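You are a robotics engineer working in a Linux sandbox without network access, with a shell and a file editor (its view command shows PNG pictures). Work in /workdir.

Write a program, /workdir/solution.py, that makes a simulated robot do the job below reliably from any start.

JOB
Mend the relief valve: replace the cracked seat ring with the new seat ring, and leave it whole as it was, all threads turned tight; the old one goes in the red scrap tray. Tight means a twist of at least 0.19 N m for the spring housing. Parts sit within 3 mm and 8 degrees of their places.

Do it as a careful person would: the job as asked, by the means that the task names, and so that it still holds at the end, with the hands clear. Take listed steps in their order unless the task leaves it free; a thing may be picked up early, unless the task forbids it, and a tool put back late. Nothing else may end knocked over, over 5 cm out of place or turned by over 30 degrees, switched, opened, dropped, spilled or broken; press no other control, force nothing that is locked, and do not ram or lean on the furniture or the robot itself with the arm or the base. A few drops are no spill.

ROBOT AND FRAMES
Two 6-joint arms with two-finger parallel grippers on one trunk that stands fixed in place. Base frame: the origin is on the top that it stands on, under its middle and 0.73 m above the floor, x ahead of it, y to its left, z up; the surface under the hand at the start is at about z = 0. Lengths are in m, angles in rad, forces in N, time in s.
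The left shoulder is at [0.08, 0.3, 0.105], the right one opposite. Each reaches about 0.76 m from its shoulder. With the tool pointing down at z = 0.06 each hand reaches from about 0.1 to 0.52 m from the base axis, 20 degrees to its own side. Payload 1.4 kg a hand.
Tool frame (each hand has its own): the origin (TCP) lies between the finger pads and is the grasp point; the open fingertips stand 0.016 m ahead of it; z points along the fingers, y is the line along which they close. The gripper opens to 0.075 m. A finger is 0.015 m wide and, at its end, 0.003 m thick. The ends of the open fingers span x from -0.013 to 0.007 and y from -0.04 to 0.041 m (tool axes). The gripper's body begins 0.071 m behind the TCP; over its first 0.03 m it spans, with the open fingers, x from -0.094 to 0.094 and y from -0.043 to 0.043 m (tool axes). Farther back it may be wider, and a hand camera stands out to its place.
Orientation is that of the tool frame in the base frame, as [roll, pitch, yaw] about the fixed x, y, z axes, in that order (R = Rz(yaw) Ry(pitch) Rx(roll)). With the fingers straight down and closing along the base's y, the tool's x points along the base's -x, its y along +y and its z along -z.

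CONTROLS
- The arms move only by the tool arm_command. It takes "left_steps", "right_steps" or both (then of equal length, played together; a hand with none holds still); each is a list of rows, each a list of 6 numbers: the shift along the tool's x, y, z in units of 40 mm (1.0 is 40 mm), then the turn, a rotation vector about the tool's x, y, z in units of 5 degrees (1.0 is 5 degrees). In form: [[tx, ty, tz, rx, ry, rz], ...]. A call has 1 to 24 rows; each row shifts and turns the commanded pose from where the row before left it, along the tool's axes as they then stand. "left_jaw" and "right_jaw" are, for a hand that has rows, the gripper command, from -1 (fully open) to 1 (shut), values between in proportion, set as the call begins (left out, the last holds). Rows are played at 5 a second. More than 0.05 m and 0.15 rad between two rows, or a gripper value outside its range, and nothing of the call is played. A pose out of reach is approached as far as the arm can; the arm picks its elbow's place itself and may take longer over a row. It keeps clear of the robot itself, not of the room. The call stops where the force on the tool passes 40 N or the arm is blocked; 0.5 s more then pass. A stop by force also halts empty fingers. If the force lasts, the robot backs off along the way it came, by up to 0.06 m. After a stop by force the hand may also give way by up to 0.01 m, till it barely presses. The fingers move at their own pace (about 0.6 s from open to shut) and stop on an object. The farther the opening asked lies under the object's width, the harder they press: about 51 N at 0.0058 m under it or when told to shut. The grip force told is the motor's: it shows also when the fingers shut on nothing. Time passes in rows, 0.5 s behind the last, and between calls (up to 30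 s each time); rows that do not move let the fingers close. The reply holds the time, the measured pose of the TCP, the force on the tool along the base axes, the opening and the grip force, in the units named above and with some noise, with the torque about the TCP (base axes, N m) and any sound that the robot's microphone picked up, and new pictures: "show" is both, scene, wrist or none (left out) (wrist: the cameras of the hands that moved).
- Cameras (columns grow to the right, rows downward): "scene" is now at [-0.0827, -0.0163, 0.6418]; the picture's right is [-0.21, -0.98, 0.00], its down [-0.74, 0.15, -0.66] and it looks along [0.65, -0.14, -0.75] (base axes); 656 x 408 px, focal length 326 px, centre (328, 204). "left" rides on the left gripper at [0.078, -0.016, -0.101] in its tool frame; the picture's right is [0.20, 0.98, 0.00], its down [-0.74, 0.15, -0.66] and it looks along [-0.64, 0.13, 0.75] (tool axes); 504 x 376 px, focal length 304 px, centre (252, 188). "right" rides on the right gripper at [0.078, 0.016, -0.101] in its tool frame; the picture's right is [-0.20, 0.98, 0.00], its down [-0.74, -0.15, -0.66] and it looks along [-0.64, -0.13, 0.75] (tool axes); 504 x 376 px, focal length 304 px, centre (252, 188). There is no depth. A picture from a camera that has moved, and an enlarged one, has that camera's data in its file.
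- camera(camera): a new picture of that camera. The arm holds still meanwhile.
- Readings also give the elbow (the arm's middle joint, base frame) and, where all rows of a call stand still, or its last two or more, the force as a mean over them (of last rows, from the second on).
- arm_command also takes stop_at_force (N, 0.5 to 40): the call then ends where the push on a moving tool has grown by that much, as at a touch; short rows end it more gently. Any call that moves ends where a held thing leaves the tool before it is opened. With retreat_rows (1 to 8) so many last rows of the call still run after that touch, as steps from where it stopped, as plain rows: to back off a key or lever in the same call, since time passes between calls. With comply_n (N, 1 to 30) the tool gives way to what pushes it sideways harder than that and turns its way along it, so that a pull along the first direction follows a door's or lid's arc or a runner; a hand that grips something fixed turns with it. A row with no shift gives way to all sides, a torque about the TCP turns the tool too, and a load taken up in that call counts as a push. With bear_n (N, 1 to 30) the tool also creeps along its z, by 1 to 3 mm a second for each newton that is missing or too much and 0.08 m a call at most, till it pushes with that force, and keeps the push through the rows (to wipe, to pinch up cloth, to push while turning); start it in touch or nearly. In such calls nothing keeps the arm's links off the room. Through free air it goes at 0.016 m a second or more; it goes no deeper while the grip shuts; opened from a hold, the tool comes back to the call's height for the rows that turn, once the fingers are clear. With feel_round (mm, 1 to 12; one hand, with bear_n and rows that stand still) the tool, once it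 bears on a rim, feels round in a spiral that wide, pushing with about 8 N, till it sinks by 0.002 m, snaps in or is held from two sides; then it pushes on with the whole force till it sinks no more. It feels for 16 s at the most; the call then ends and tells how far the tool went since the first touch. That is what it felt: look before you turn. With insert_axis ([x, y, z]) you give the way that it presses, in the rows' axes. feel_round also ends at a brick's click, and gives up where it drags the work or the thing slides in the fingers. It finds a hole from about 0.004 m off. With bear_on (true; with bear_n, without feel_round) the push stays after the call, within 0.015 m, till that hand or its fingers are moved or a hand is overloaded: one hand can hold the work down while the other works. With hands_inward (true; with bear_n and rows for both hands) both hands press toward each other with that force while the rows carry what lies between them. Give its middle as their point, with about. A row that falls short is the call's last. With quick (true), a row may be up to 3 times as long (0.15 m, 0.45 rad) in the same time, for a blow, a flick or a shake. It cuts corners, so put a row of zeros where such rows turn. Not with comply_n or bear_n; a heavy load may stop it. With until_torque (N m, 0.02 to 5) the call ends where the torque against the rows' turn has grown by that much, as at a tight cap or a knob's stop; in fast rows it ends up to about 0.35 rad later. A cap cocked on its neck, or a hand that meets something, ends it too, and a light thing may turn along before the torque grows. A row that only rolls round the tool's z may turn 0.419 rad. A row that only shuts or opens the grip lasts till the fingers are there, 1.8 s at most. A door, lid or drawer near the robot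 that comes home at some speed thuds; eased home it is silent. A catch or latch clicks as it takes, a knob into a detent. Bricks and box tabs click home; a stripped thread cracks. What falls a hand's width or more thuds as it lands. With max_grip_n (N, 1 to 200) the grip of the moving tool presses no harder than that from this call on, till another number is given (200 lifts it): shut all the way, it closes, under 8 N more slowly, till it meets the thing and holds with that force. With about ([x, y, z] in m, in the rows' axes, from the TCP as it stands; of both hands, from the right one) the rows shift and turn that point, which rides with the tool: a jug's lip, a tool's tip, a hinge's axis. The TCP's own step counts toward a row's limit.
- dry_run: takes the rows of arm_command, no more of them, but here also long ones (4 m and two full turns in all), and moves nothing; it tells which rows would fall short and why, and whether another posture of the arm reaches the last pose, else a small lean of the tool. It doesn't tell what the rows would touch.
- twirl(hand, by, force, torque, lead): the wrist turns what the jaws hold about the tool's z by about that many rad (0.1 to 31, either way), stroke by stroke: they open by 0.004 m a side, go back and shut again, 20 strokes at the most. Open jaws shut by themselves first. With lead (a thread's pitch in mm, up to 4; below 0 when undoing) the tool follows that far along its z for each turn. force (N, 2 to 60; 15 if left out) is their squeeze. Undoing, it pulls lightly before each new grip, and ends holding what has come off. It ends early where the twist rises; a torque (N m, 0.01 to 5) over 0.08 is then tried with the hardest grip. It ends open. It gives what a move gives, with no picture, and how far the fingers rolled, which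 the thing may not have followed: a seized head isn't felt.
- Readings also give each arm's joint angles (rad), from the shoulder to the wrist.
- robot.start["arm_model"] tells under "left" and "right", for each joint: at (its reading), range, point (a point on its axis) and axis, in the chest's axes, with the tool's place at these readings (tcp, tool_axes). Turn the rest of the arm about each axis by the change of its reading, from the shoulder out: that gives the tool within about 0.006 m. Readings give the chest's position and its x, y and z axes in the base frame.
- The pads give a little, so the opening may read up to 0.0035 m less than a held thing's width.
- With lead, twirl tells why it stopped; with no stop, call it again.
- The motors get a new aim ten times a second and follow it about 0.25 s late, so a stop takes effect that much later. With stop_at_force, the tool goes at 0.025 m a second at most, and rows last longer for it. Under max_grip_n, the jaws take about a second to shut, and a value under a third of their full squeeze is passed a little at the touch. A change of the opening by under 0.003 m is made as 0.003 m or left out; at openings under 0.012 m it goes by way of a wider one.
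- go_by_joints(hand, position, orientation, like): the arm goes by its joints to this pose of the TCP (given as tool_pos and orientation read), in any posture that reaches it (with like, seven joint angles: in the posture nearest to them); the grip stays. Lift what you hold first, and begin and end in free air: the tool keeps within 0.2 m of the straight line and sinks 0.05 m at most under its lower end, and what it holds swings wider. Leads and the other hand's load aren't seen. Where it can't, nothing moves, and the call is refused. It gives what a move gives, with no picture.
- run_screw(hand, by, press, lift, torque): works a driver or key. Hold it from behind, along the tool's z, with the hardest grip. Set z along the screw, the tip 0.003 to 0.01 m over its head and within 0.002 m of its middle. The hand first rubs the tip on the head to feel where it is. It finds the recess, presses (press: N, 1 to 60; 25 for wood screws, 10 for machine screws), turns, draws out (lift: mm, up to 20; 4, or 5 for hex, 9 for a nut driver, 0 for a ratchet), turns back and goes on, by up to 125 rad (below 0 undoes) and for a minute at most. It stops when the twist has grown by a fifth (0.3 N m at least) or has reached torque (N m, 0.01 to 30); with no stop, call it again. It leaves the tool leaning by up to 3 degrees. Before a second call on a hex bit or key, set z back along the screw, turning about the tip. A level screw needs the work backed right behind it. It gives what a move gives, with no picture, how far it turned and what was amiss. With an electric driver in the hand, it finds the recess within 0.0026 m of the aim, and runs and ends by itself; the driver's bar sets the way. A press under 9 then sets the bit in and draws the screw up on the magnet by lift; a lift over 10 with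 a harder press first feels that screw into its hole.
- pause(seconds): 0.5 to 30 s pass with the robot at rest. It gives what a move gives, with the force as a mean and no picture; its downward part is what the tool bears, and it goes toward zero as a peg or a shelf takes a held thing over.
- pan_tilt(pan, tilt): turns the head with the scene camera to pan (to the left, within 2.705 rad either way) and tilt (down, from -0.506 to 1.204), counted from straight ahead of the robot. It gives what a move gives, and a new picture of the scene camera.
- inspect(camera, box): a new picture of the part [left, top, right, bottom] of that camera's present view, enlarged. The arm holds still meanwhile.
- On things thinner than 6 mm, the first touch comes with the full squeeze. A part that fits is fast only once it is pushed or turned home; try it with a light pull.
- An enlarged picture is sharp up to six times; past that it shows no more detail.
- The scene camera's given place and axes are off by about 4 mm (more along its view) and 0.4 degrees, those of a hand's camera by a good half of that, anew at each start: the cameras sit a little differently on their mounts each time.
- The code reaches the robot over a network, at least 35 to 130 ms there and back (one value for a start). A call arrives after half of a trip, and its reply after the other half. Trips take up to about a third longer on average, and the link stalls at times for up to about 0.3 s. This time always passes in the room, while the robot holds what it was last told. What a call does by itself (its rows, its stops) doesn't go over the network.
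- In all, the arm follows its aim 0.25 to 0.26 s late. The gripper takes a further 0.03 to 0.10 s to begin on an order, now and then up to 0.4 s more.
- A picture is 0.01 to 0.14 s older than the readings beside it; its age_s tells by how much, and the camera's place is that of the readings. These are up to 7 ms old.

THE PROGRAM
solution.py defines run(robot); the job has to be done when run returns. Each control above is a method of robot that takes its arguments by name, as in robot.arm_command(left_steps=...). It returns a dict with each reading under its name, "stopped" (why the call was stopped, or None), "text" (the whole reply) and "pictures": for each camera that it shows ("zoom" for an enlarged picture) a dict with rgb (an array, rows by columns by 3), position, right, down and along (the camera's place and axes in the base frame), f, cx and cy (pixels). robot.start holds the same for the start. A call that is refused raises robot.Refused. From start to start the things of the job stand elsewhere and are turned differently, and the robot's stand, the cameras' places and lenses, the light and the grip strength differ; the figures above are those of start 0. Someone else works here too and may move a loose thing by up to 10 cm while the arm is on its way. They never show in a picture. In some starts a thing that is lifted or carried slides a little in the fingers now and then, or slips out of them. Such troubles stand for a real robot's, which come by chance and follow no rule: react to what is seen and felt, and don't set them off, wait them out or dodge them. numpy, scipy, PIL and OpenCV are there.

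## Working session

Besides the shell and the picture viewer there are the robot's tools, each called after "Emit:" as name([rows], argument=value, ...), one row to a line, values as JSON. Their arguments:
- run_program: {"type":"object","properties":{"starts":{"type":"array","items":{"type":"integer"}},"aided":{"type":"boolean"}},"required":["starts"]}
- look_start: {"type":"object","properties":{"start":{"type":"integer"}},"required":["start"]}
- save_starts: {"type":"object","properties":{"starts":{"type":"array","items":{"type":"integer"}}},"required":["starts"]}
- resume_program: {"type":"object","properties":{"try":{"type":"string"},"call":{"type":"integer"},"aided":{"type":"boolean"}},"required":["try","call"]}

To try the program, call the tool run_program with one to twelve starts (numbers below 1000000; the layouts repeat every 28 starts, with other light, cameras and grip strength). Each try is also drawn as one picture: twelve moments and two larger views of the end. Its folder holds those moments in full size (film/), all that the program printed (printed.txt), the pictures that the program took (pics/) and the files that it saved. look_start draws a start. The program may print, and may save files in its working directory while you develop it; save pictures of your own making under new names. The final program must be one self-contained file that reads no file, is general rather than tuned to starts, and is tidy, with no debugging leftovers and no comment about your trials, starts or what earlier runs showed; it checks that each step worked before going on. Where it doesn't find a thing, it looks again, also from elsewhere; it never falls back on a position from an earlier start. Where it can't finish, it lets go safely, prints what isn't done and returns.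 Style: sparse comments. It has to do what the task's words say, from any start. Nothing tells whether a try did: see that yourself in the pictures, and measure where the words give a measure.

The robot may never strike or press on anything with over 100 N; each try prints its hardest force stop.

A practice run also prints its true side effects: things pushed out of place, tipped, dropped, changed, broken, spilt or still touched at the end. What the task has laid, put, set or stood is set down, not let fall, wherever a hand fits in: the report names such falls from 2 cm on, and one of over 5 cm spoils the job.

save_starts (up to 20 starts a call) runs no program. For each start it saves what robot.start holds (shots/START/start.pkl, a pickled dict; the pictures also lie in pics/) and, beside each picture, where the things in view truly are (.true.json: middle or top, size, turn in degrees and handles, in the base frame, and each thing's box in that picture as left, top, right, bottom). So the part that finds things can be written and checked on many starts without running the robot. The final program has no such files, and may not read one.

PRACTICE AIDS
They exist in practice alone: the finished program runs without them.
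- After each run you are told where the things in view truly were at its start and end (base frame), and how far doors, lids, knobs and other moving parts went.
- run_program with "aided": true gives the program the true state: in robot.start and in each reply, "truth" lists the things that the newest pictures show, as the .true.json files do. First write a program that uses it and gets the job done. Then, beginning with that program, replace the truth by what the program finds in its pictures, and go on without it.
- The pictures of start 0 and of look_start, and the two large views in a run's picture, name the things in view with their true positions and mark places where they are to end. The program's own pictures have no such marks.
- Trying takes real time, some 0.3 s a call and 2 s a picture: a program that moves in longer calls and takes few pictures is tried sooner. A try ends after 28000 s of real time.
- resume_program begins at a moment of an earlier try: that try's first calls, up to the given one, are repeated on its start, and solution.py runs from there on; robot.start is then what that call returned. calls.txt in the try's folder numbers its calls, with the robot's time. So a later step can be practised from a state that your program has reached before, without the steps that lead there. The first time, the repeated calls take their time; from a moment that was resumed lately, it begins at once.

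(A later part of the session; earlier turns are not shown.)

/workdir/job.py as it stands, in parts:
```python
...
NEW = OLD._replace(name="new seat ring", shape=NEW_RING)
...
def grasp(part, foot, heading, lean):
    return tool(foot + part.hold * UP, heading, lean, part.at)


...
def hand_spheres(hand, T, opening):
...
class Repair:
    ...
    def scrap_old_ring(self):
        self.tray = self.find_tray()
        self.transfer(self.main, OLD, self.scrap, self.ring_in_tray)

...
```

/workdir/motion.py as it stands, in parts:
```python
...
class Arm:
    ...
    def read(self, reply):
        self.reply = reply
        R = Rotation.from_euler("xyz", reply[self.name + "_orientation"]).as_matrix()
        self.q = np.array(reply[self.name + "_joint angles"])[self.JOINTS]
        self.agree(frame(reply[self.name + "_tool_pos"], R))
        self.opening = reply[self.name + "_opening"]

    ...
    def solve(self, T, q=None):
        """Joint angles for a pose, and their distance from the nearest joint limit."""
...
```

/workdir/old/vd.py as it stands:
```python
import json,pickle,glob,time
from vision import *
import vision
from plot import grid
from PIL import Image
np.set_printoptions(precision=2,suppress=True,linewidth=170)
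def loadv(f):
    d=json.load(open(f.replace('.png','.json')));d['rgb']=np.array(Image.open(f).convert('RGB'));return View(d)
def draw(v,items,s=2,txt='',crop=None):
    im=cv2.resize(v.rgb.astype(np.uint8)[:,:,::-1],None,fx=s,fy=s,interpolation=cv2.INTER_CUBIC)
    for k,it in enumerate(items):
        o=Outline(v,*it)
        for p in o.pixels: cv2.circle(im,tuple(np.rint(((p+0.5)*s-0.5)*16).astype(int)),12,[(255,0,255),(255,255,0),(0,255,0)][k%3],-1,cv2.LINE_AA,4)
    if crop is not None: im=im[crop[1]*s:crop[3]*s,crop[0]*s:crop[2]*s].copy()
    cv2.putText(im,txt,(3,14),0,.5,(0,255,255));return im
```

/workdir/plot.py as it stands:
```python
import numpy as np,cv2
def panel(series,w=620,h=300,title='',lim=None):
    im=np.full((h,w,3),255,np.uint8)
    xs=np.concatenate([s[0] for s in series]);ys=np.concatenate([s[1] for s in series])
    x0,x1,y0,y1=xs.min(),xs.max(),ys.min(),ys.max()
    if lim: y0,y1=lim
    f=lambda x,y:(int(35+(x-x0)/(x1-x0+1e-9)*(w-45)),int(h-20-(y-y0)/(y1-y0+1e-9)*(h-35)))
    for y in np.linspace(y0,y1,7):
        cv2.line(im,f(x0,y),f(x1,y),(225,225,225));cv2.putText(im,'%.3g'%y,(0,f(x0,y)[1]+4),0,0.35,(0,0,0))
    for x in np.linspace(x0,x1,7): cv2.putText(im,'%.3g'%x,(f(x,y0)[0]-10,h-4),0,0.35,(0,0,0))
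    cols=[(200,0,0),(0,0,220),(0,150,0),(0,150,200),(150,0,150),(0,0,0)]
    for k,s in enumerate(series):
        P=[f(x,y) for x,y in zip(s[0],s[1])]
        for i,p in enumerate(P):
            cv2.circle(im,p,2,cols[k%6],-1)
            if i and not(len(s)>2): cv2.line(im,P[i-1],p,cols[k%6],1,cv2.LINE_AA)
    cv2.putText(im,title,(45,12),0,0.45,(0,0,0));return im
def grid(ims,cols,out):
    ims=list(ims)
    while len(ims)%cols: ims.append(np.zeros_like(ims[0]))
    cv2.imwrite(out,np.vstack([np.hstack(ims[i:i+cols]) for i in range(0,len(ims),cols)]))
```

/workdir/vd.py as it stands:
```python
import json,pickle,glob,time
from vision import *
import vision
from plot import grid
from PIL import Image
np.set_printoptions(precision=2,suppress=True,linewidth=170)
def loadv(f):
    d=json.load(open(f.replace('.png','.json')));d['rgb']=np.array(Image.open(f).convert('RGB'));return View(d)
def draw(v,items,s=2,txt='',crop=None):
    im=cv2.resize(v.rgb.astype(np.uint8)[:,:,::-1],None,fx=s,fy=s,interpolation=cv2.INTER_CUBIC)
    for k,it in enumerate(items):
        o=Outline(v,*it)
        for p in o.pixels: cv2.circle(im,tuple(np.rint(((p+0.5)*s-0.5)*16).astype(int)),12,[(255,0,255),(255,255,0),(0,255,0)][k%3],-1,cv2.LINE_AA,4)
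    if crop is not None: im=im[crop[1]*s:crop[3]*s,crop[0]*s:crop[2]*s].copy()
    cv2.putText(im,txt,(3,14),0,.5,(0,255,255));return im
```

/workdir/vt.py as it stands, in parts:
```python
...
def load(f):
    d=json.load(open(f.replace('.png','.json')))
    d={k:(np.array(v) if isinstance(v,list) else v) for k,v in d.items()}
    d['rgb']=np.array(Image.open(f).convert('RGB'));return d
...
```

Emit:
run_program(starts=[0,1,2,3,10,11,12,13])

```text
start 0: the program ran to its end; ended at 412 s after 322 calls; force stops 0; side effects: rf poppet is still touched; picture: runs/041_start0/film.png
truly, at the start (base frame, m): spring housing middle [0.33, -0.02, 0.097], turned -90.0 degrees; scrap top [0.259, -0.209, 0.004], turned -99.0 degrees; small parts board middle [0.34, 0.2, 0.015], turned -90.0 degrees; red scrap tray middle [0.259, -0.209, 0.018], turned -99.0 degrees; hex key set middle [0.54, 0.4, 0.014], turned -80.0 degrees; spring clamp middle [0.369, 0.5, 0.012], turned -20.0 degrees; ear defenders middle [0.42, -0.51, 0.041], turned -78.0 degrees; relief valve leaflet middle [0.572, -0.092, 0.133], turned -87.0 degrees
truly, at the end (base frame, m): new seat ring middle [0.33, -0.02, 0.068], turned -92.0 degrees; valve poppet middle [0.355, 0.328, 0.159], turned -34.0 degrees; spring housing middle [0.195, 0.008, 0.047], turned 20.0 degrees; cracked seat ring middle [0.262, -0.209, 0.01], turned -110.0 degrees; scrap top [0.259, -0.209, 0.004], turned -99.0 degrees; small parts board middle [0.34, 0.2, 0.015], turned -90.0 degrees; ear defenders middle [0.42, -0.51, 0.041], turned -78.0 degrees; red scrap tray middle [0.259, -0.209, 0.018], turned -99.0 degrees; spring clamp middle [0.369, 0.5, 0.012], turned -20.0 degrees; hex key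 set middle [0.54, 0.4, 0.014], turned -80.0 degrees; relief valve leaflet middle [0.572, -0.092, 0.133], turned -87.0 degrees

start 1: the program ran to its end; ended at 360 s after 255 calls; force stops 0; side effects: rf poppet is still touched; picture: runs/041_start1/film.png
truly, at the start (base frame, m): new seat ring middle [0.235, 0.106, 0.006], turned 126.0 degrees; spring housing middle [0.33, 0.18, 0.097], turned -90.0 degrees; scrap top [0.329, -0.14, 0.004], turned -97.0 degrees; ear defenders middle [0.42, -0.31, 0.041], turned -78.0 degrees; small parts board middle [0.34, 0.4, 0.015], turned -90.0 degrees; red scrap tray middle [0.329, -0.14, 0.018], turned -97.0 degrees; relief valve leaflet middle [0.56, 0.105, 0.133], turned -101.0 degrees; hex key set middle [0.54, 0.6, 0.014], turned -80.0 degrees; spring clamp middle [0.369, 0.7, 0.012], turned -20.0 degrees
truly, at the end (base frame, m): new seat ring middle [0.33, 0.18, 0.068], turned 126.0 degrees; valve poppet middle [0.349, -0.3, 0.159], turned -150.0 degrees; spring plate middle [0.349, -0.299, 0.144], turned -150.0 degrees; valve spring middle [0.349, -0.299, 0.163], turned -150.0 degrees; spring button middle [0.349, -0.3, 0.187], turned -150.0 degrees; spring housing middle [0.35, 0.041, 0.047], turned -54.0 degrees; cracked seat ring middle [0.334, -0.141, 0.01], turned -126.0 degrees; scrap top [0.33, -0.14, 0.004], turned -97.0 degrees; ear defenders middle [0.42, -0.31, 0.041], turned -78.0 degrees; small parts board middle [0.34, 0.4, 0.015], turned -90.0 degrees; red scrap tray middle [0.33, -0.14, 0.018], turned -97.0 degrees; spring clamp middle [0.369, 0.7, 0.012], turned -20.0 degrees; hex key set middle [0.54, 0.6, 0.014], turned -80.0 degrees; relief valve leaflet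 middle [0.56, 0.105, 0.133], turned -101.0 degrees

start 2: the program ran to its end; ended at 372 s after 286 calls; force stops 0; side effects: rf poppet is still touched; rf seat old was dropped, not set down; picture: runs/041_start2/film.png
truly, at the start (base frame, m): new seat ring middle [0.237, -0.038, 0.006], turned -57.0 degrees; spring housing middle [0.33, -0.02, 0.097], turned -90.0 degrees; scrap top [0.356, -0.222, 0.004], turned -104.0 degrees; red scrap tray middle [0.356, -0.222, 0.018], turned -104.0 degrees; small parts board middle [0.34, 0.2, 0.015], turned -90.0 degrees; hex key set middle [0.54, 0.4, 0.014], turned -80.0 degrees; spring clamp middle [0.369, 0.5, 0.012], turned -20.0 degrees; ear defenders middle [0.42, -0.51, 0.041], turned -78.0 degrees; relief valve leaflet middle [0.592, -0.131, 0.133], turned -91.0 degrees; air silencer middle [0.35, 0.705, 0.044], turned -90.0 degrees; wheel valve middle [0.261, 0.713, 0.045], turned -98.0 degrees
truly, at the end (base frame, m): new seat ring middle [0.33, -0.02, 0.068], turned -32.0 degrees; valve poppet middle [0.356, 0.323, 0.154], turned -32.0 degrees; spring housing middle [0.156, 0.05, 0.047], turned 18.0 degrees; cracked seat ring middle [0.443, -0.209, 0.013], turned -55.0 degrees; scrap top [0.356, -0.222, 0.004], turned -104.0 degrees; small parts board middle [0.34, 0.2, 0.015], turned -90.0 degrees; red scrap tray middle [0.356, -0.222, 0.018], turned -104.0 degrees; ear defenders middle [0.42, -0.51, 0.041], turned -78.0 degrees; spring clamp middle [0.369, 0.5, 0.012], turned -20.0 degrees; hex key set middle [0.54, 0.4, 0.014], turned -80.0 degrees; relief valve leaflet middle [0.592, -0.131, 0.133], turned -91.0 degrees
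scrap_old_ring the cracked seat ring is lost

start 3: the program ran to its end; ended at 411 s after 286 calls; force stops 0; side effects: rf poppet is still touched; picture: runs/041_start3/film.png
truly, at the start (base frame, m): new seat ring middle [0.262, 0.027, 0.006], turned 68.0 degrees; spring housing middle [0.33, 0.18, 0.097], turned -90.0 degrees; scrap top [0.372, -0.132, 0.004], turned -67.0 degrees; ear defenders middle [0.42, -0.31, 0.041], turned -78.0 degrees; small parts board middle [0.34, 0.4, 0.015], turned -90.0 degrees; red scrap tray middle [0.372, -0.132, 0.018], turned -67.0 degrees; relief valve leaflet middle [0.604, 0.085, 0.133], turned -85.0 degrees; hex key set middle [0.54, 0.6, 0.014], turned -80.0 degrees; spring clamp middle [0.369, 0.7, 0.012], turned -20.0 degrees
truly, at the end (base frame, m): new seat ring middle [0.33, 0.18, 0.068], turned 97.0 degrees; valve poppet middle [0.352, -0.305, 0.159], turned -150.0 degrees; spring plate middle [0.352, -0.305, 0.144], turned -150.0 degrees; valve spring middle [0.352, -0.306, 0.163], turned -150.0 degrees; spring button middle [0.352, -0.307, 0.187], turned -150.0 degrees; spring housing middle [0.388, 0.049, 0.047], turned -43.0 degrees; cracked seat ring middle [0.371, -0.131, 0.01], turned 86.0 degrees; scrap top [0.373, -0.133, 0.004], turned -67.0 degrees; ear defenders middle [0.42, -0.31, 0.041], turned -78.0 degrees; small parts board middle [0.34, 0.4, 0.015], turned -90.0 degrees; red scrap tray middle [0.373, -0.133, 0.018], turned -67.0 degrees; spring clamp middle [0.369, 0.7, 0.012], turned -20.0 degrees; hex key set middle [0.54, 0.6, 0.014], turned -80.0 degrees

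start 10: the program ran to its end; ended at 359 s after 233 calls; force stops 0; side effects: rf poppet is still touched; picture: runs/041_start10/film.png
truly, at the start (base frame, m): new seat ring middle [0.408, 0.024, 0.006], turned -24.0 degrees; spring housing middle [0.33, -0.02, 0.097], turned -90.0 degrees; scrap top [0.168, -0.104, 0.004], turned -52.0 degrees; small parts board middle [0.34, 0.2, 0.015], turned -90.0 degrees; hex key set middle [0.54, 0.4, 0.014], turned -80.0 degrees; spring clamp middle [0.369, 0.5, 0.012], turned -20.0 degrees; ear defenders middle [0.42, -0.51, 0.041], turned -78.0 degrees; relief valve leaflet middle [0.59, 0.076, 0.133], turned -93.0 degrees; red scrap tray middle [0.168, -0.104, 0.018], turned -52.0 degrees; air silencer middle [0.35, 0.705, 0.044], turned -90.0 degrees; wheel valve middle [0.261, 0.713, 0.045], turned -98.0 degrees
truly, at the end (base frame, m): new seat ring middle [0.33, -0.02, 0.068], turned 33.0 degrees; spring housing middle [0.358, -0.16, 0.047], turned -25.0 degrees; cracked seat ring middle [0.172, -0.103, 0.01], turned -82.0 degrees; scrap top [0.168, -0.104, 0.004], turned -52.0 degrees; small parts board middle [0.34, 0.2, 0.015], turned -90.0 degrees; ear defenders middle [0.42, -0.51, 0.041], turned -78.0 degrees; spring clamp middle [0.369, 0.5, 0.012], turned -20.0 degrees; hex key set middle [0.54, 0.4, 0.014], turned -80.0 degrees; relief valve leaflet middle [0.59, 0.076, 0.133], turned -93.0 degrees; red scrap tray middle [0.168, -0.104, 0.018], turned -52.0 degrees

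start 11: the program ran to its end; ended at 384 s after 251 calls; force stops 0; side effects: rf poppet is still touched; picture: runs/041_start11/film.png
truly, at the start (base frame, m): new seat ring middle [0.412, -0.104, 0.006], turned -84.0 degrees; spring housing middle [0.33, -0.02, 0.097], turned -90.0 degrees; scrap top [0.161, 0.004, 0.004], turned -60.0 degrees; small parts board middle [0.34, 0.2, 0.015], turned -90.0 degrees; hex key set middle [0.54, 0.4, 0.014], turned -80.0 degrees; spring clamp middle [0.369, 0.5, 0.012], turned -20.0 degrees; ear defenders middle [0.42, -0.51, 0.041], turned -78.0 degrees; relief valve leaflet middle [0.593, -0.146, 0.133], turned -93.0 degrees; red scrap tray middle [0.161, 0.004, 0.018], turned -60.0 degrees; air silencer middle [0.35, 0.705, 0.044], turned -90.0 degrees; wheel valve middle [0.261, 0.713, 0.045], turned -98.0 degrees
truly, at the end (base frame, m): new seat ring middle [0.33, -0.02, 0.068], turned 28.0 degrees; spring housing middle [0.311, -0.17, 0.047], turned -18.0 degrees; cracked seat ring middle [0.164, 0.004, 0.01], turned -105.0 degrees; scrap top [0.161, 0.004, 0.004], turned -60.0 degrees; small parts board middle [0.34, 0.2, 0.015], turned -90.0 degrees; ear defenders middle [0.42, -0.51, 0.041], turned -78.0 degrees; spring clamp middle [0.369, 0.5, 0.012], turned -20.0 degrees; hex key set middle [0.54, 0.4, 0.014], turned -80.0 degrees; relief valve leaflet middle [0.593, -0.146, 0.133], turned -93.0 degrees; red scrap tray middle [0.161, 0.004, 0.018], turned -60.0 degrees

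start 12: the program ran to its end; ended at 386 s after 265 calls; force stops 0; side effects: rf poppet is still touched; picture: runs/041_start12/film.png
truly, at the start (base frame, m): new seat ring middle [0.401, -0.05, 0.006], turned 37.0 degrees; spring housing middle [0.33, -0.02, 0.097], turned -90.0 degrees; scrap top [0.342, -0.226, 0.004], turned -115.0 degrees; red scrap tray middle [0.342, -0.226, 0.018], turned -115.0 degrees; small parts board middle [0.34, 0.2, 0.015], turned -90.0 degrees; hex key set middle [0.54, 0.4, 0.014], turned -80.0 degrees; spring clamp middle [0.369, 0.5, 0.012], turned -20.0 degrees; ear defenders middle [0.42, -0.51, 0.041], turned -78.0 degrees; relief valve leaflet middle [0.614, -0.119, 0.133], turned -88.0 degrees
truly, at the end (base frame, m): new seat ring middle [0.33, -0.02, 0.068], turned -37.0 degrees; valve poppet middle [0.357, 0.326, 0.159], turned -35.0 degrees; spring housing middle [0.192, 0.008, 0.047], turned 20.0 degrees; cracked seat ring middle [0.451, 0.134, 0.006], turned 82.0 degrees; scrap top [0.342, -0.226, 0.004], turned -115.0 degrees; red scrap tray middle [0.342, -0.226, 0.018], turned -115.0 degrees; small parts board middle [0.34, 0.2, 0.015], turned -90.0 degrees; ear defenders middle [0.42, -0.51, 0.041], turned -78.0 degrees; spring clamp middle [0.369, 0.5, 0.012], turned -20.0 degrees; hex key set middle [0.54, 0.4, 0.014], turned -80.0 degrees; relief valve leaflet middle [0.614, -0.119, 0.133], turned -88.0 degrees
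scrap_old_ring the right arm cannot reach where it has to go

start 13: the program ran to its end; ended at 359 s after 247 calls; force stops 0; side effects: rf poppet is still touched; picture: runs/041_start13/film.png
truly, at the start (base frame, m): new seat ring middle [0.236, 0.069, 0.006], turned 152.0 degrees; spring housing middle [0.33, -0.02, 0.097], turned -90.0 degrees; scrap top [0.272, -0.191, 0.004], turned -73.0 degrees; small parts board middle [0.34, 0.2, 0.015], turned -90.0 degrees; red scrap tray middle [0.272, -0.191, 0.018], turned -73.0 degrees; hex key set middle [0.54, 0.4, 0.014], turned -80.0 degrees; spring clamp middle [0.369, 0.5, 0.012], turned -20.0 degrees; ear defenders middle [0.42, -0.51, 0.041], turned -78.0 degrees; relief valve leaflet middle [0.566, -0.022, 0.133], turned -102.0 degrees; air silencer middle [0.35, 0.705, 0.044], turned -90.0 degrees; wheel valve middle [0.261, 0.713, 0.045], turned -98.0 degrees
truly, at the end (base frame, m): new seat ring middle [0.33, -0.02, 0.068], turned -178.0 degrees; spring housing middle [0.188, -0.042, 0.047], turned 20.0 degrees; cracked seat ring middle [0.273, -0.189, 0.01], turned -115.0 degrees; scrap top [0.272, -0.191, 0.004], turned -73.0 degrees; small parts board middle [0.34, 0.2, 0.015], turned -90.0 degrees; ear defenders middle [0.42, -0.51, 0.041], turned -78.0 degrees; spring clamp middle [0.369, 0.5, 0.012], turned -20.0 degrees; red scrap tray middle [0.272, -0.191, 0.018], turned -73.0 degrees; hex key set middle [0.54, 0.4, 0.014], turned -80.0 degrees; relief valve leaflet middle [0.566, -0.022, 0.133], turned -102.0 degrees
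```

```bash
cd /workdir && for s in 0 1 2 3 10 11 12 13; do echo "## $s"; grep -a 'DROP\|slipped\|TOLER\|find sup 0.[5-9]\|lift risen -\|lift risen [0-3]\.\|does not\|beside\|SOUND\|down 0.0\|== [sf]\|lift risen.*op \(1\|0\|3\)' runs/041_start$s/log.txt | sed -n '/== scrap/,$p' | sed "s/\['[a-z_]*', //; s/  */ /g" | cut -c1-95 | tr '\n' ';'; echo; done
```

```text
## 0
[113 216] == scrap_old_ring;[143 244] DROP 'cracked seat ring', 0.03580441077155427] at [337.43 -17.59 93.81];[146 250] the cracked seat ring slipped out of the fingers;[153 256] fit030 find sup 0.54 [-8.2 0.5 -0.5 0. 0. 0. ];[186 288] == fit_new_ring;[188 288] fit038 find sup 0.79 [-3.6 0.2 -0.1 0. 0. 0. ];[200 303] fit041 find sup 0.97 [-2.1 0.1 -0. 0. 0. 0. ];[220 323] DROP 'new seat ring', 0.04350522480776074] at [450.87 -60.64 52.09];[223 328] the new seat ring slipped out of the fingers;[229 334] fit048 find sup 0.97 [-0.2 0.9 0.1 0. 0. 0. ];[231 334] fit049 find sup 0.97 [-0.2 0.8 0.1 0. 0. 0. ];[276 375] down 0.0025 [-0.91 0.07 3.77];[317 405] down 0.003 [-0.13 -0.16 1.3 ];
## 1
[122 226] == scrap_old_ring;[140 245] DROP 'cracked seat ring', 0.049278784255081615] at [341.63 180.33 121.6 ];[143 250] the cracked seat ring slipped out of the fingers;[148 255] fit027 find sup 0.51 [-8.1 -1. -0.5 0. 0. 0. ];[179 288] == fit_new_ring;[181 288] fit036 find sup 0.94 [-0.5 -0.1 -0.1 0. 0. 0. ];[201 309] DROP 'new seat ring', 0.021412990994334004] at [246.58 106.19 36.55];[204 315] the new seat ring slipped out of the fingers;[210 322] fit042 find sup 0.96 [ 0.5 0.3 -0.1 0. 0. 0. ];[212 322] fit043 find sup 0.94 [ 0.5 0.3 -0.1 0. 0. 0. ];
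## 2
[110 215] == scrap_old_ring;[129 234] DROP 'cracked seat ring', 0.05709405715559475] at [342.82 -48.53 117.53];[132 240] the cracked seat ring slipped out of the fingers;[188 280] TOLERATED the cracked seat ring is lost;[191 283] == fit_new_ring;[193 283] fit049 find sup 0.89 [-1.2 0.9 -0.1 0. 0. 0. ];[212 303] DROP 'new seat ring', 0.03520621158125387] at [243.03 -35.75 40.14];[215 308] the new seat ring slipped out of the fingers;[221 315] fit055 find sup 0.90 [-1.1 0.2 -0.1 0. 0. 0. ];[223 315] fit056 find sup 0.91 [-1.1 0.2 -0.1 0. 0. 0. ];[281 365] down 0.0025 [-0.49 -0.13 1.11];
## 3
[147 261] == scrap_old_ring;[163 278] DROP 'cracked seat ring', 0.04814240964067778] at [333.12 192.22 121.53];[166 284] the cracked seat ring slipped out of the fingers;[215 337] == fit_new_ring;[217 337] fit036 find sup 0.92 [-0.5 -1.2 -0.1 0. 0. 0. ];[232 356] DROP 'new seat ring', 0.04780705213696417] at [269.01 34.84 57.98];[235 362] the new seat ring slipped out of the fingers;[241 369] fit042 find sup 0.91 [-0.7 0.3 -0.1 0. 0. 0. ];[243 369] fit043 find sup 0.93 [-0.7 0.3 -0.1 0. 0. 0. ];
## 10
[107 219] == scrap_old_ring;[122 236] DROP 'cracked seat ring', 0.019284499069256878] at [322.09 -23.33 73.49];[126 242] lift risen 0.5 slid [ 3.24 0.16 13.14 1.13 -16.98 -1.41] op 0.0;[157 274] == fit_new_ring;[159 274] fit032 find sup 0.90 [-1.4 -0.7 -0.2 0. 0. 0. ];[182 300] DROP 'new seat ring', 0.09270000123015595] at [404.49 23.84 87.71];[185 307] the new seat ring slipped out of the fingers;[191 313] fit038 find sup 0.97 [-0.7 0.3 -0.1 0. 0. 0. ];[193 313] fit039 find sup 0.97 [-0.7 0.3 -0.1 0. 0. 0. ];[228 352] down 0.0025 [ 0.1 -0.31 1.4 ];
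## 11
[122 241] == scrap_old_ring;[140 260] DROP 'cracked seat ring', 0.024218761060183502] at [328.09 -19.67 89.16];[143 266] the cracked seat ring slipped out of the fingers;[184 311] == fit_new_ring;[186 311] fit040 find sup 0.89 [-1.6 1.5 -0.3 0. 0. 0. ];[206 333] DROP 'new seat ring', 0.07488419646011427] at [ 409.53 -107.58 83.08];[209 339] the new seat ring slipped out of the fingers;[215 345] fit046 find sup 0.92 [-2.1 1.3 -0.4 0. 0. 0. ];[217 345] fit047 find sup 0.92 [-0.3 -0.7 -0.2 0. 0. 0. ];
## 12
[126 237] == scrap_old_ring;[146 257] DROP 'cracked seat ring', 0.04540208175648175] at [336.54 -21.91 123.15];[149 263] the cracked seat ring slipped out of the fingers;[154 268] fit035 find sup 0.99 [ 0.2 -0.3 0.1 0. 0. 0. ];[172 287] TOLERATED the right arm cannot reach where it has to go;[178 296] == fit_new_ring;[180 296] fit042 find sup 0.88 [-2.3 -0.5 -0.1 0. 0. 0. ];[197 314] DROP 'new seat ring', 0.03939248592121486] at [403.69 -53.09 49.99];[200 320] the new seat ring slipped out of the fingers;[206 326] fit048 find sup 0.73 [-3. 1. -0.1 0. 0. 0. ];[208 326] fit049 find sup 0.74 [-3. 1. -0.1 0. 0. 0. ];[220 340] fit052 find sup 0.97 [-1.6 0.7 -0.1 0. 0. 0. ];
## 13
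[106 218] == scrap_old_ring;[122 234] DROP 'cracked seat ring', 0.030499264400624018] at [333.48 -19.91 97.29];[125 240] the cracked seat ring slipped out of the fingers;[131 246] fit026 find sup 0.60 [-7.3 -0.8 -0.4 0. 0. 0. ];[164 277] == fit_new_ring;[166 277] fit035 find sup 0.97 [-1.3 -0.9 -0.1 0. 0. 0. ];[189 302] DROP 'new seat ring', 0.06252917860102268] at [237.7 70.12 81.8 ];[192 308] the new seat ring slipped out of the fingers;[198 315] fit041 find sup 0.94 [ 0.2 -0.5 -0.1 0. 0. 0. ];[200 315] fit042 find sup 0.96 [ 0.2 -0.4 -0.1 0. 0. 0. ];
```

```bash
cd /workdir && sed -n '/DROP/,/TOLER/p' runs/041_start12/log.txt | cut -c1-140 | head -24; cat > t_reach.py <<'E'
from vd import *
from job import *
J,_=pickle.load(open('runs/038_start2/cp_prepare.pkl','rb'));h=J.main
print(h.limits.round(2))
for lean in (0.15,0.3,0.45,0.6,0.75):
    out=[]
    for z in (0,0.05,0.13):
        ok=[d for d in np.arange(0.08,0.75,0.005) if h.solve(grasp(NEW,np.r_[h.base+[d*np.cos(.7),d*np.sin(.7)],z],0.7,lean))[1]>0.03]
        out.append((round(float(min(ok)),3),round(float(max(ok)),3)) if ok else None)
    T=grasp(NEW,np.array([0.4,0,0]),0,lean);c,r=hand_spheres(h,T,0.042)
    print(lean,out,'cam clear %.1f'%((c[8:,2]-r[8:]).min()*1e3))
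E
python t_reach.py; python - <<'E'
import cv2,numpy as np
ims=[cv2.imread('/workdir/runs/041_start%d/scrap_old_ring.jpg'%s) for s in (2,12)]
cv2.imwrite('/workdir/tmp/m.png',np.hstack(ims))
E
```

```text
[146 257] DROP ['scrap_old_ring', 'cracked seat ring', 0.04540208175648175] at [336.54 -21.91 123.15]
[149 263] the cracked seat ring slipped out of the fingers
[154 268]   fit035 find sup 0.99 [ 0.2 -0.3  0.1  0.   0.   0. ]
[157 268]   fit036 find sup 1.00 [ 0.1 -0.3  0.1  0.   0.   0. ]
[159 271] choose [0.46 0.13 0.  ] swing -0.80 lean 0.60 merit -1.2
[162 277]   fit037 close_in sup 0.94 [ 0.3 -2.4  0.4  0.   0.   0. ]
[164 279]   fit038 close_in sup 0.81 [-0.   0.4 -0.4  0.   0.   0. ]
[166 280]   fit039 close_in sup 0.66 [-0.3  0.  -0.1  0.   0.   0. ]
[172 287]   fit040 see_held sup 0.59 [ 0.2  0.   0.9 -0.9 -9.5  0.1]
[172 287]   fit041 see_held sup 0.48 [ -1.1  -0.9  11.1  -1.9 189.3  -2.5]
[172 287] held [ 3.6   0.05 19.22] axis [-0.56 -0.01 -0.83] op 23.8
[172 287] TOLERATED the right arm cannot reach where it has to go
[197 314] DROP ['fit_new_ring', 'new seat ring', 0.03939248592121486] at [403.69 -53.09  49.99]
[200 320] the new seat ring slipped out of the fingers
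[206 326]   fit048 find sup 0.73 [-3.   1.  -0.1  0.   0.   0. ]
[208 326]   fit049 find sup 0.74 [-3.   1.  -0.1  0.   0.   0. ]
[210 329] choose [ 0.4  -0.06 -0.  ] swing -1.00 lean 0.15 merit -1.1
[213 333]   fit050 close_in sup 0.88 [-1.4 -1.  -0.7  0.   0.   0. ]
[215 335]   fit051 close_in sup 0.03 [-0.9 -1.1 -0.1  0.   0.   0. ]
[220 340]   fit052 find sup 0.97 [-1.6  0.7 -0.1  0.   0.   0. ]
[222 342] choose [ 0.42 -0.11 -0.  ] swing 1.60 lean 0.15 merit 3.0
[225 349]   fit053 close_in sup 0.98 [-0.  -1.5 -1.8  0.   0.   0. ]
[227 351]   fit054 close_in sup 0.96 [-1.2  2.3 -0.2  0.   0.   0. ]
[229 352]   fit055 close_in sup 0.91 [-0.5  0.3 -0.   0.   0.   0. ]
[[-2.58  3.02]
 [-1.54  2.06]
 [ 0.03  3.05]
 [-1.54  1.54]
 [ 0.03  3.11]
 [-2.06  2.06]]
0.15 [(0.08, 0.5), (0.08, 0.475), (0.1, 0.405)] cam clear 80.5
0.3 [(0.08, 0.54), (0.08, 0.52), (0.08, 0.47)] cam clear 65.8
0.45 [(0.08, 0.58), (0.08, 0.56), (0.08, 0.52)] cam clear 48.6
0.6 [(0.08, 0.62), (0.08, 0.6), (0.08, 0.56)] cam clear 30.0
0.75 [(0.125, 0.655), (0.09, 0.64), (0.08, 0.605)] cam clear 10.3
```

View /workdir/tmp/m.png

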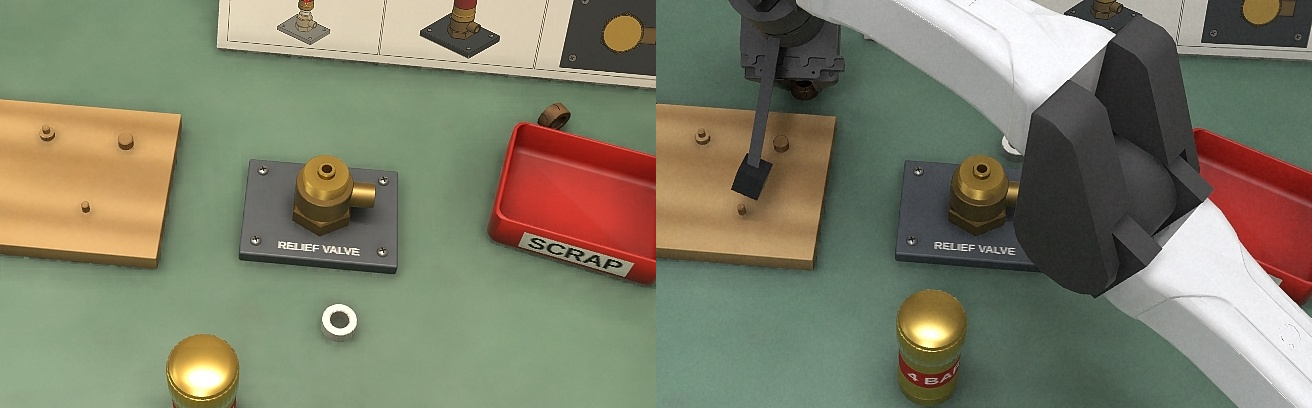

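```bash
cd /workdir && python - <<'E'
import re,glob,cv2,numpy as np
ims=[];S=[];H=[]
for d in sorted(glob.glob('runs/03[68]*')):
    s=open(d+'/log.txt',errors='ignore').read()
    if '== fit_housing' not in s: continue
    part=s.split('== fit_poppet')[1].split('== fit_housing')[0]
    m=re.findall(r'fit(\d+) seat sup (\S+)',part);S.append(m[-1][1])
    H+=[float(x) for x in re.findall(r'see_held sup (\S+)',part+s.split('== remove_poppet')[1].split('== scrap')[0])]
    if len(ims)<6: ims.append(cv2.resize(cv2.imread(d+'/ov/%s.jpg'%m[-1][0]),(504,376)))
print(S,np.sort(H)[:12],len(H))
cv2.imwrite('tmp/m.png',np.vstack([np.hstack(ims[:3]),np.hstack(ims[3:])]))
E
```

```text
['0.83', '0.91', '0.82', '0.87', '0.88', '0.80', '0.84', '0.86', '0.84', '0.80', '0.84', '0.86', '0.84', '0.91', '0.80', '0.89', '0.84', '0.86', '0.87', '0.89', '0.84', '0.87'] [0.57 0.77 0.77 0.77 0.78 0.78 0.79 0.79 0.79 0.79 0.79 0.8 ] 156
```

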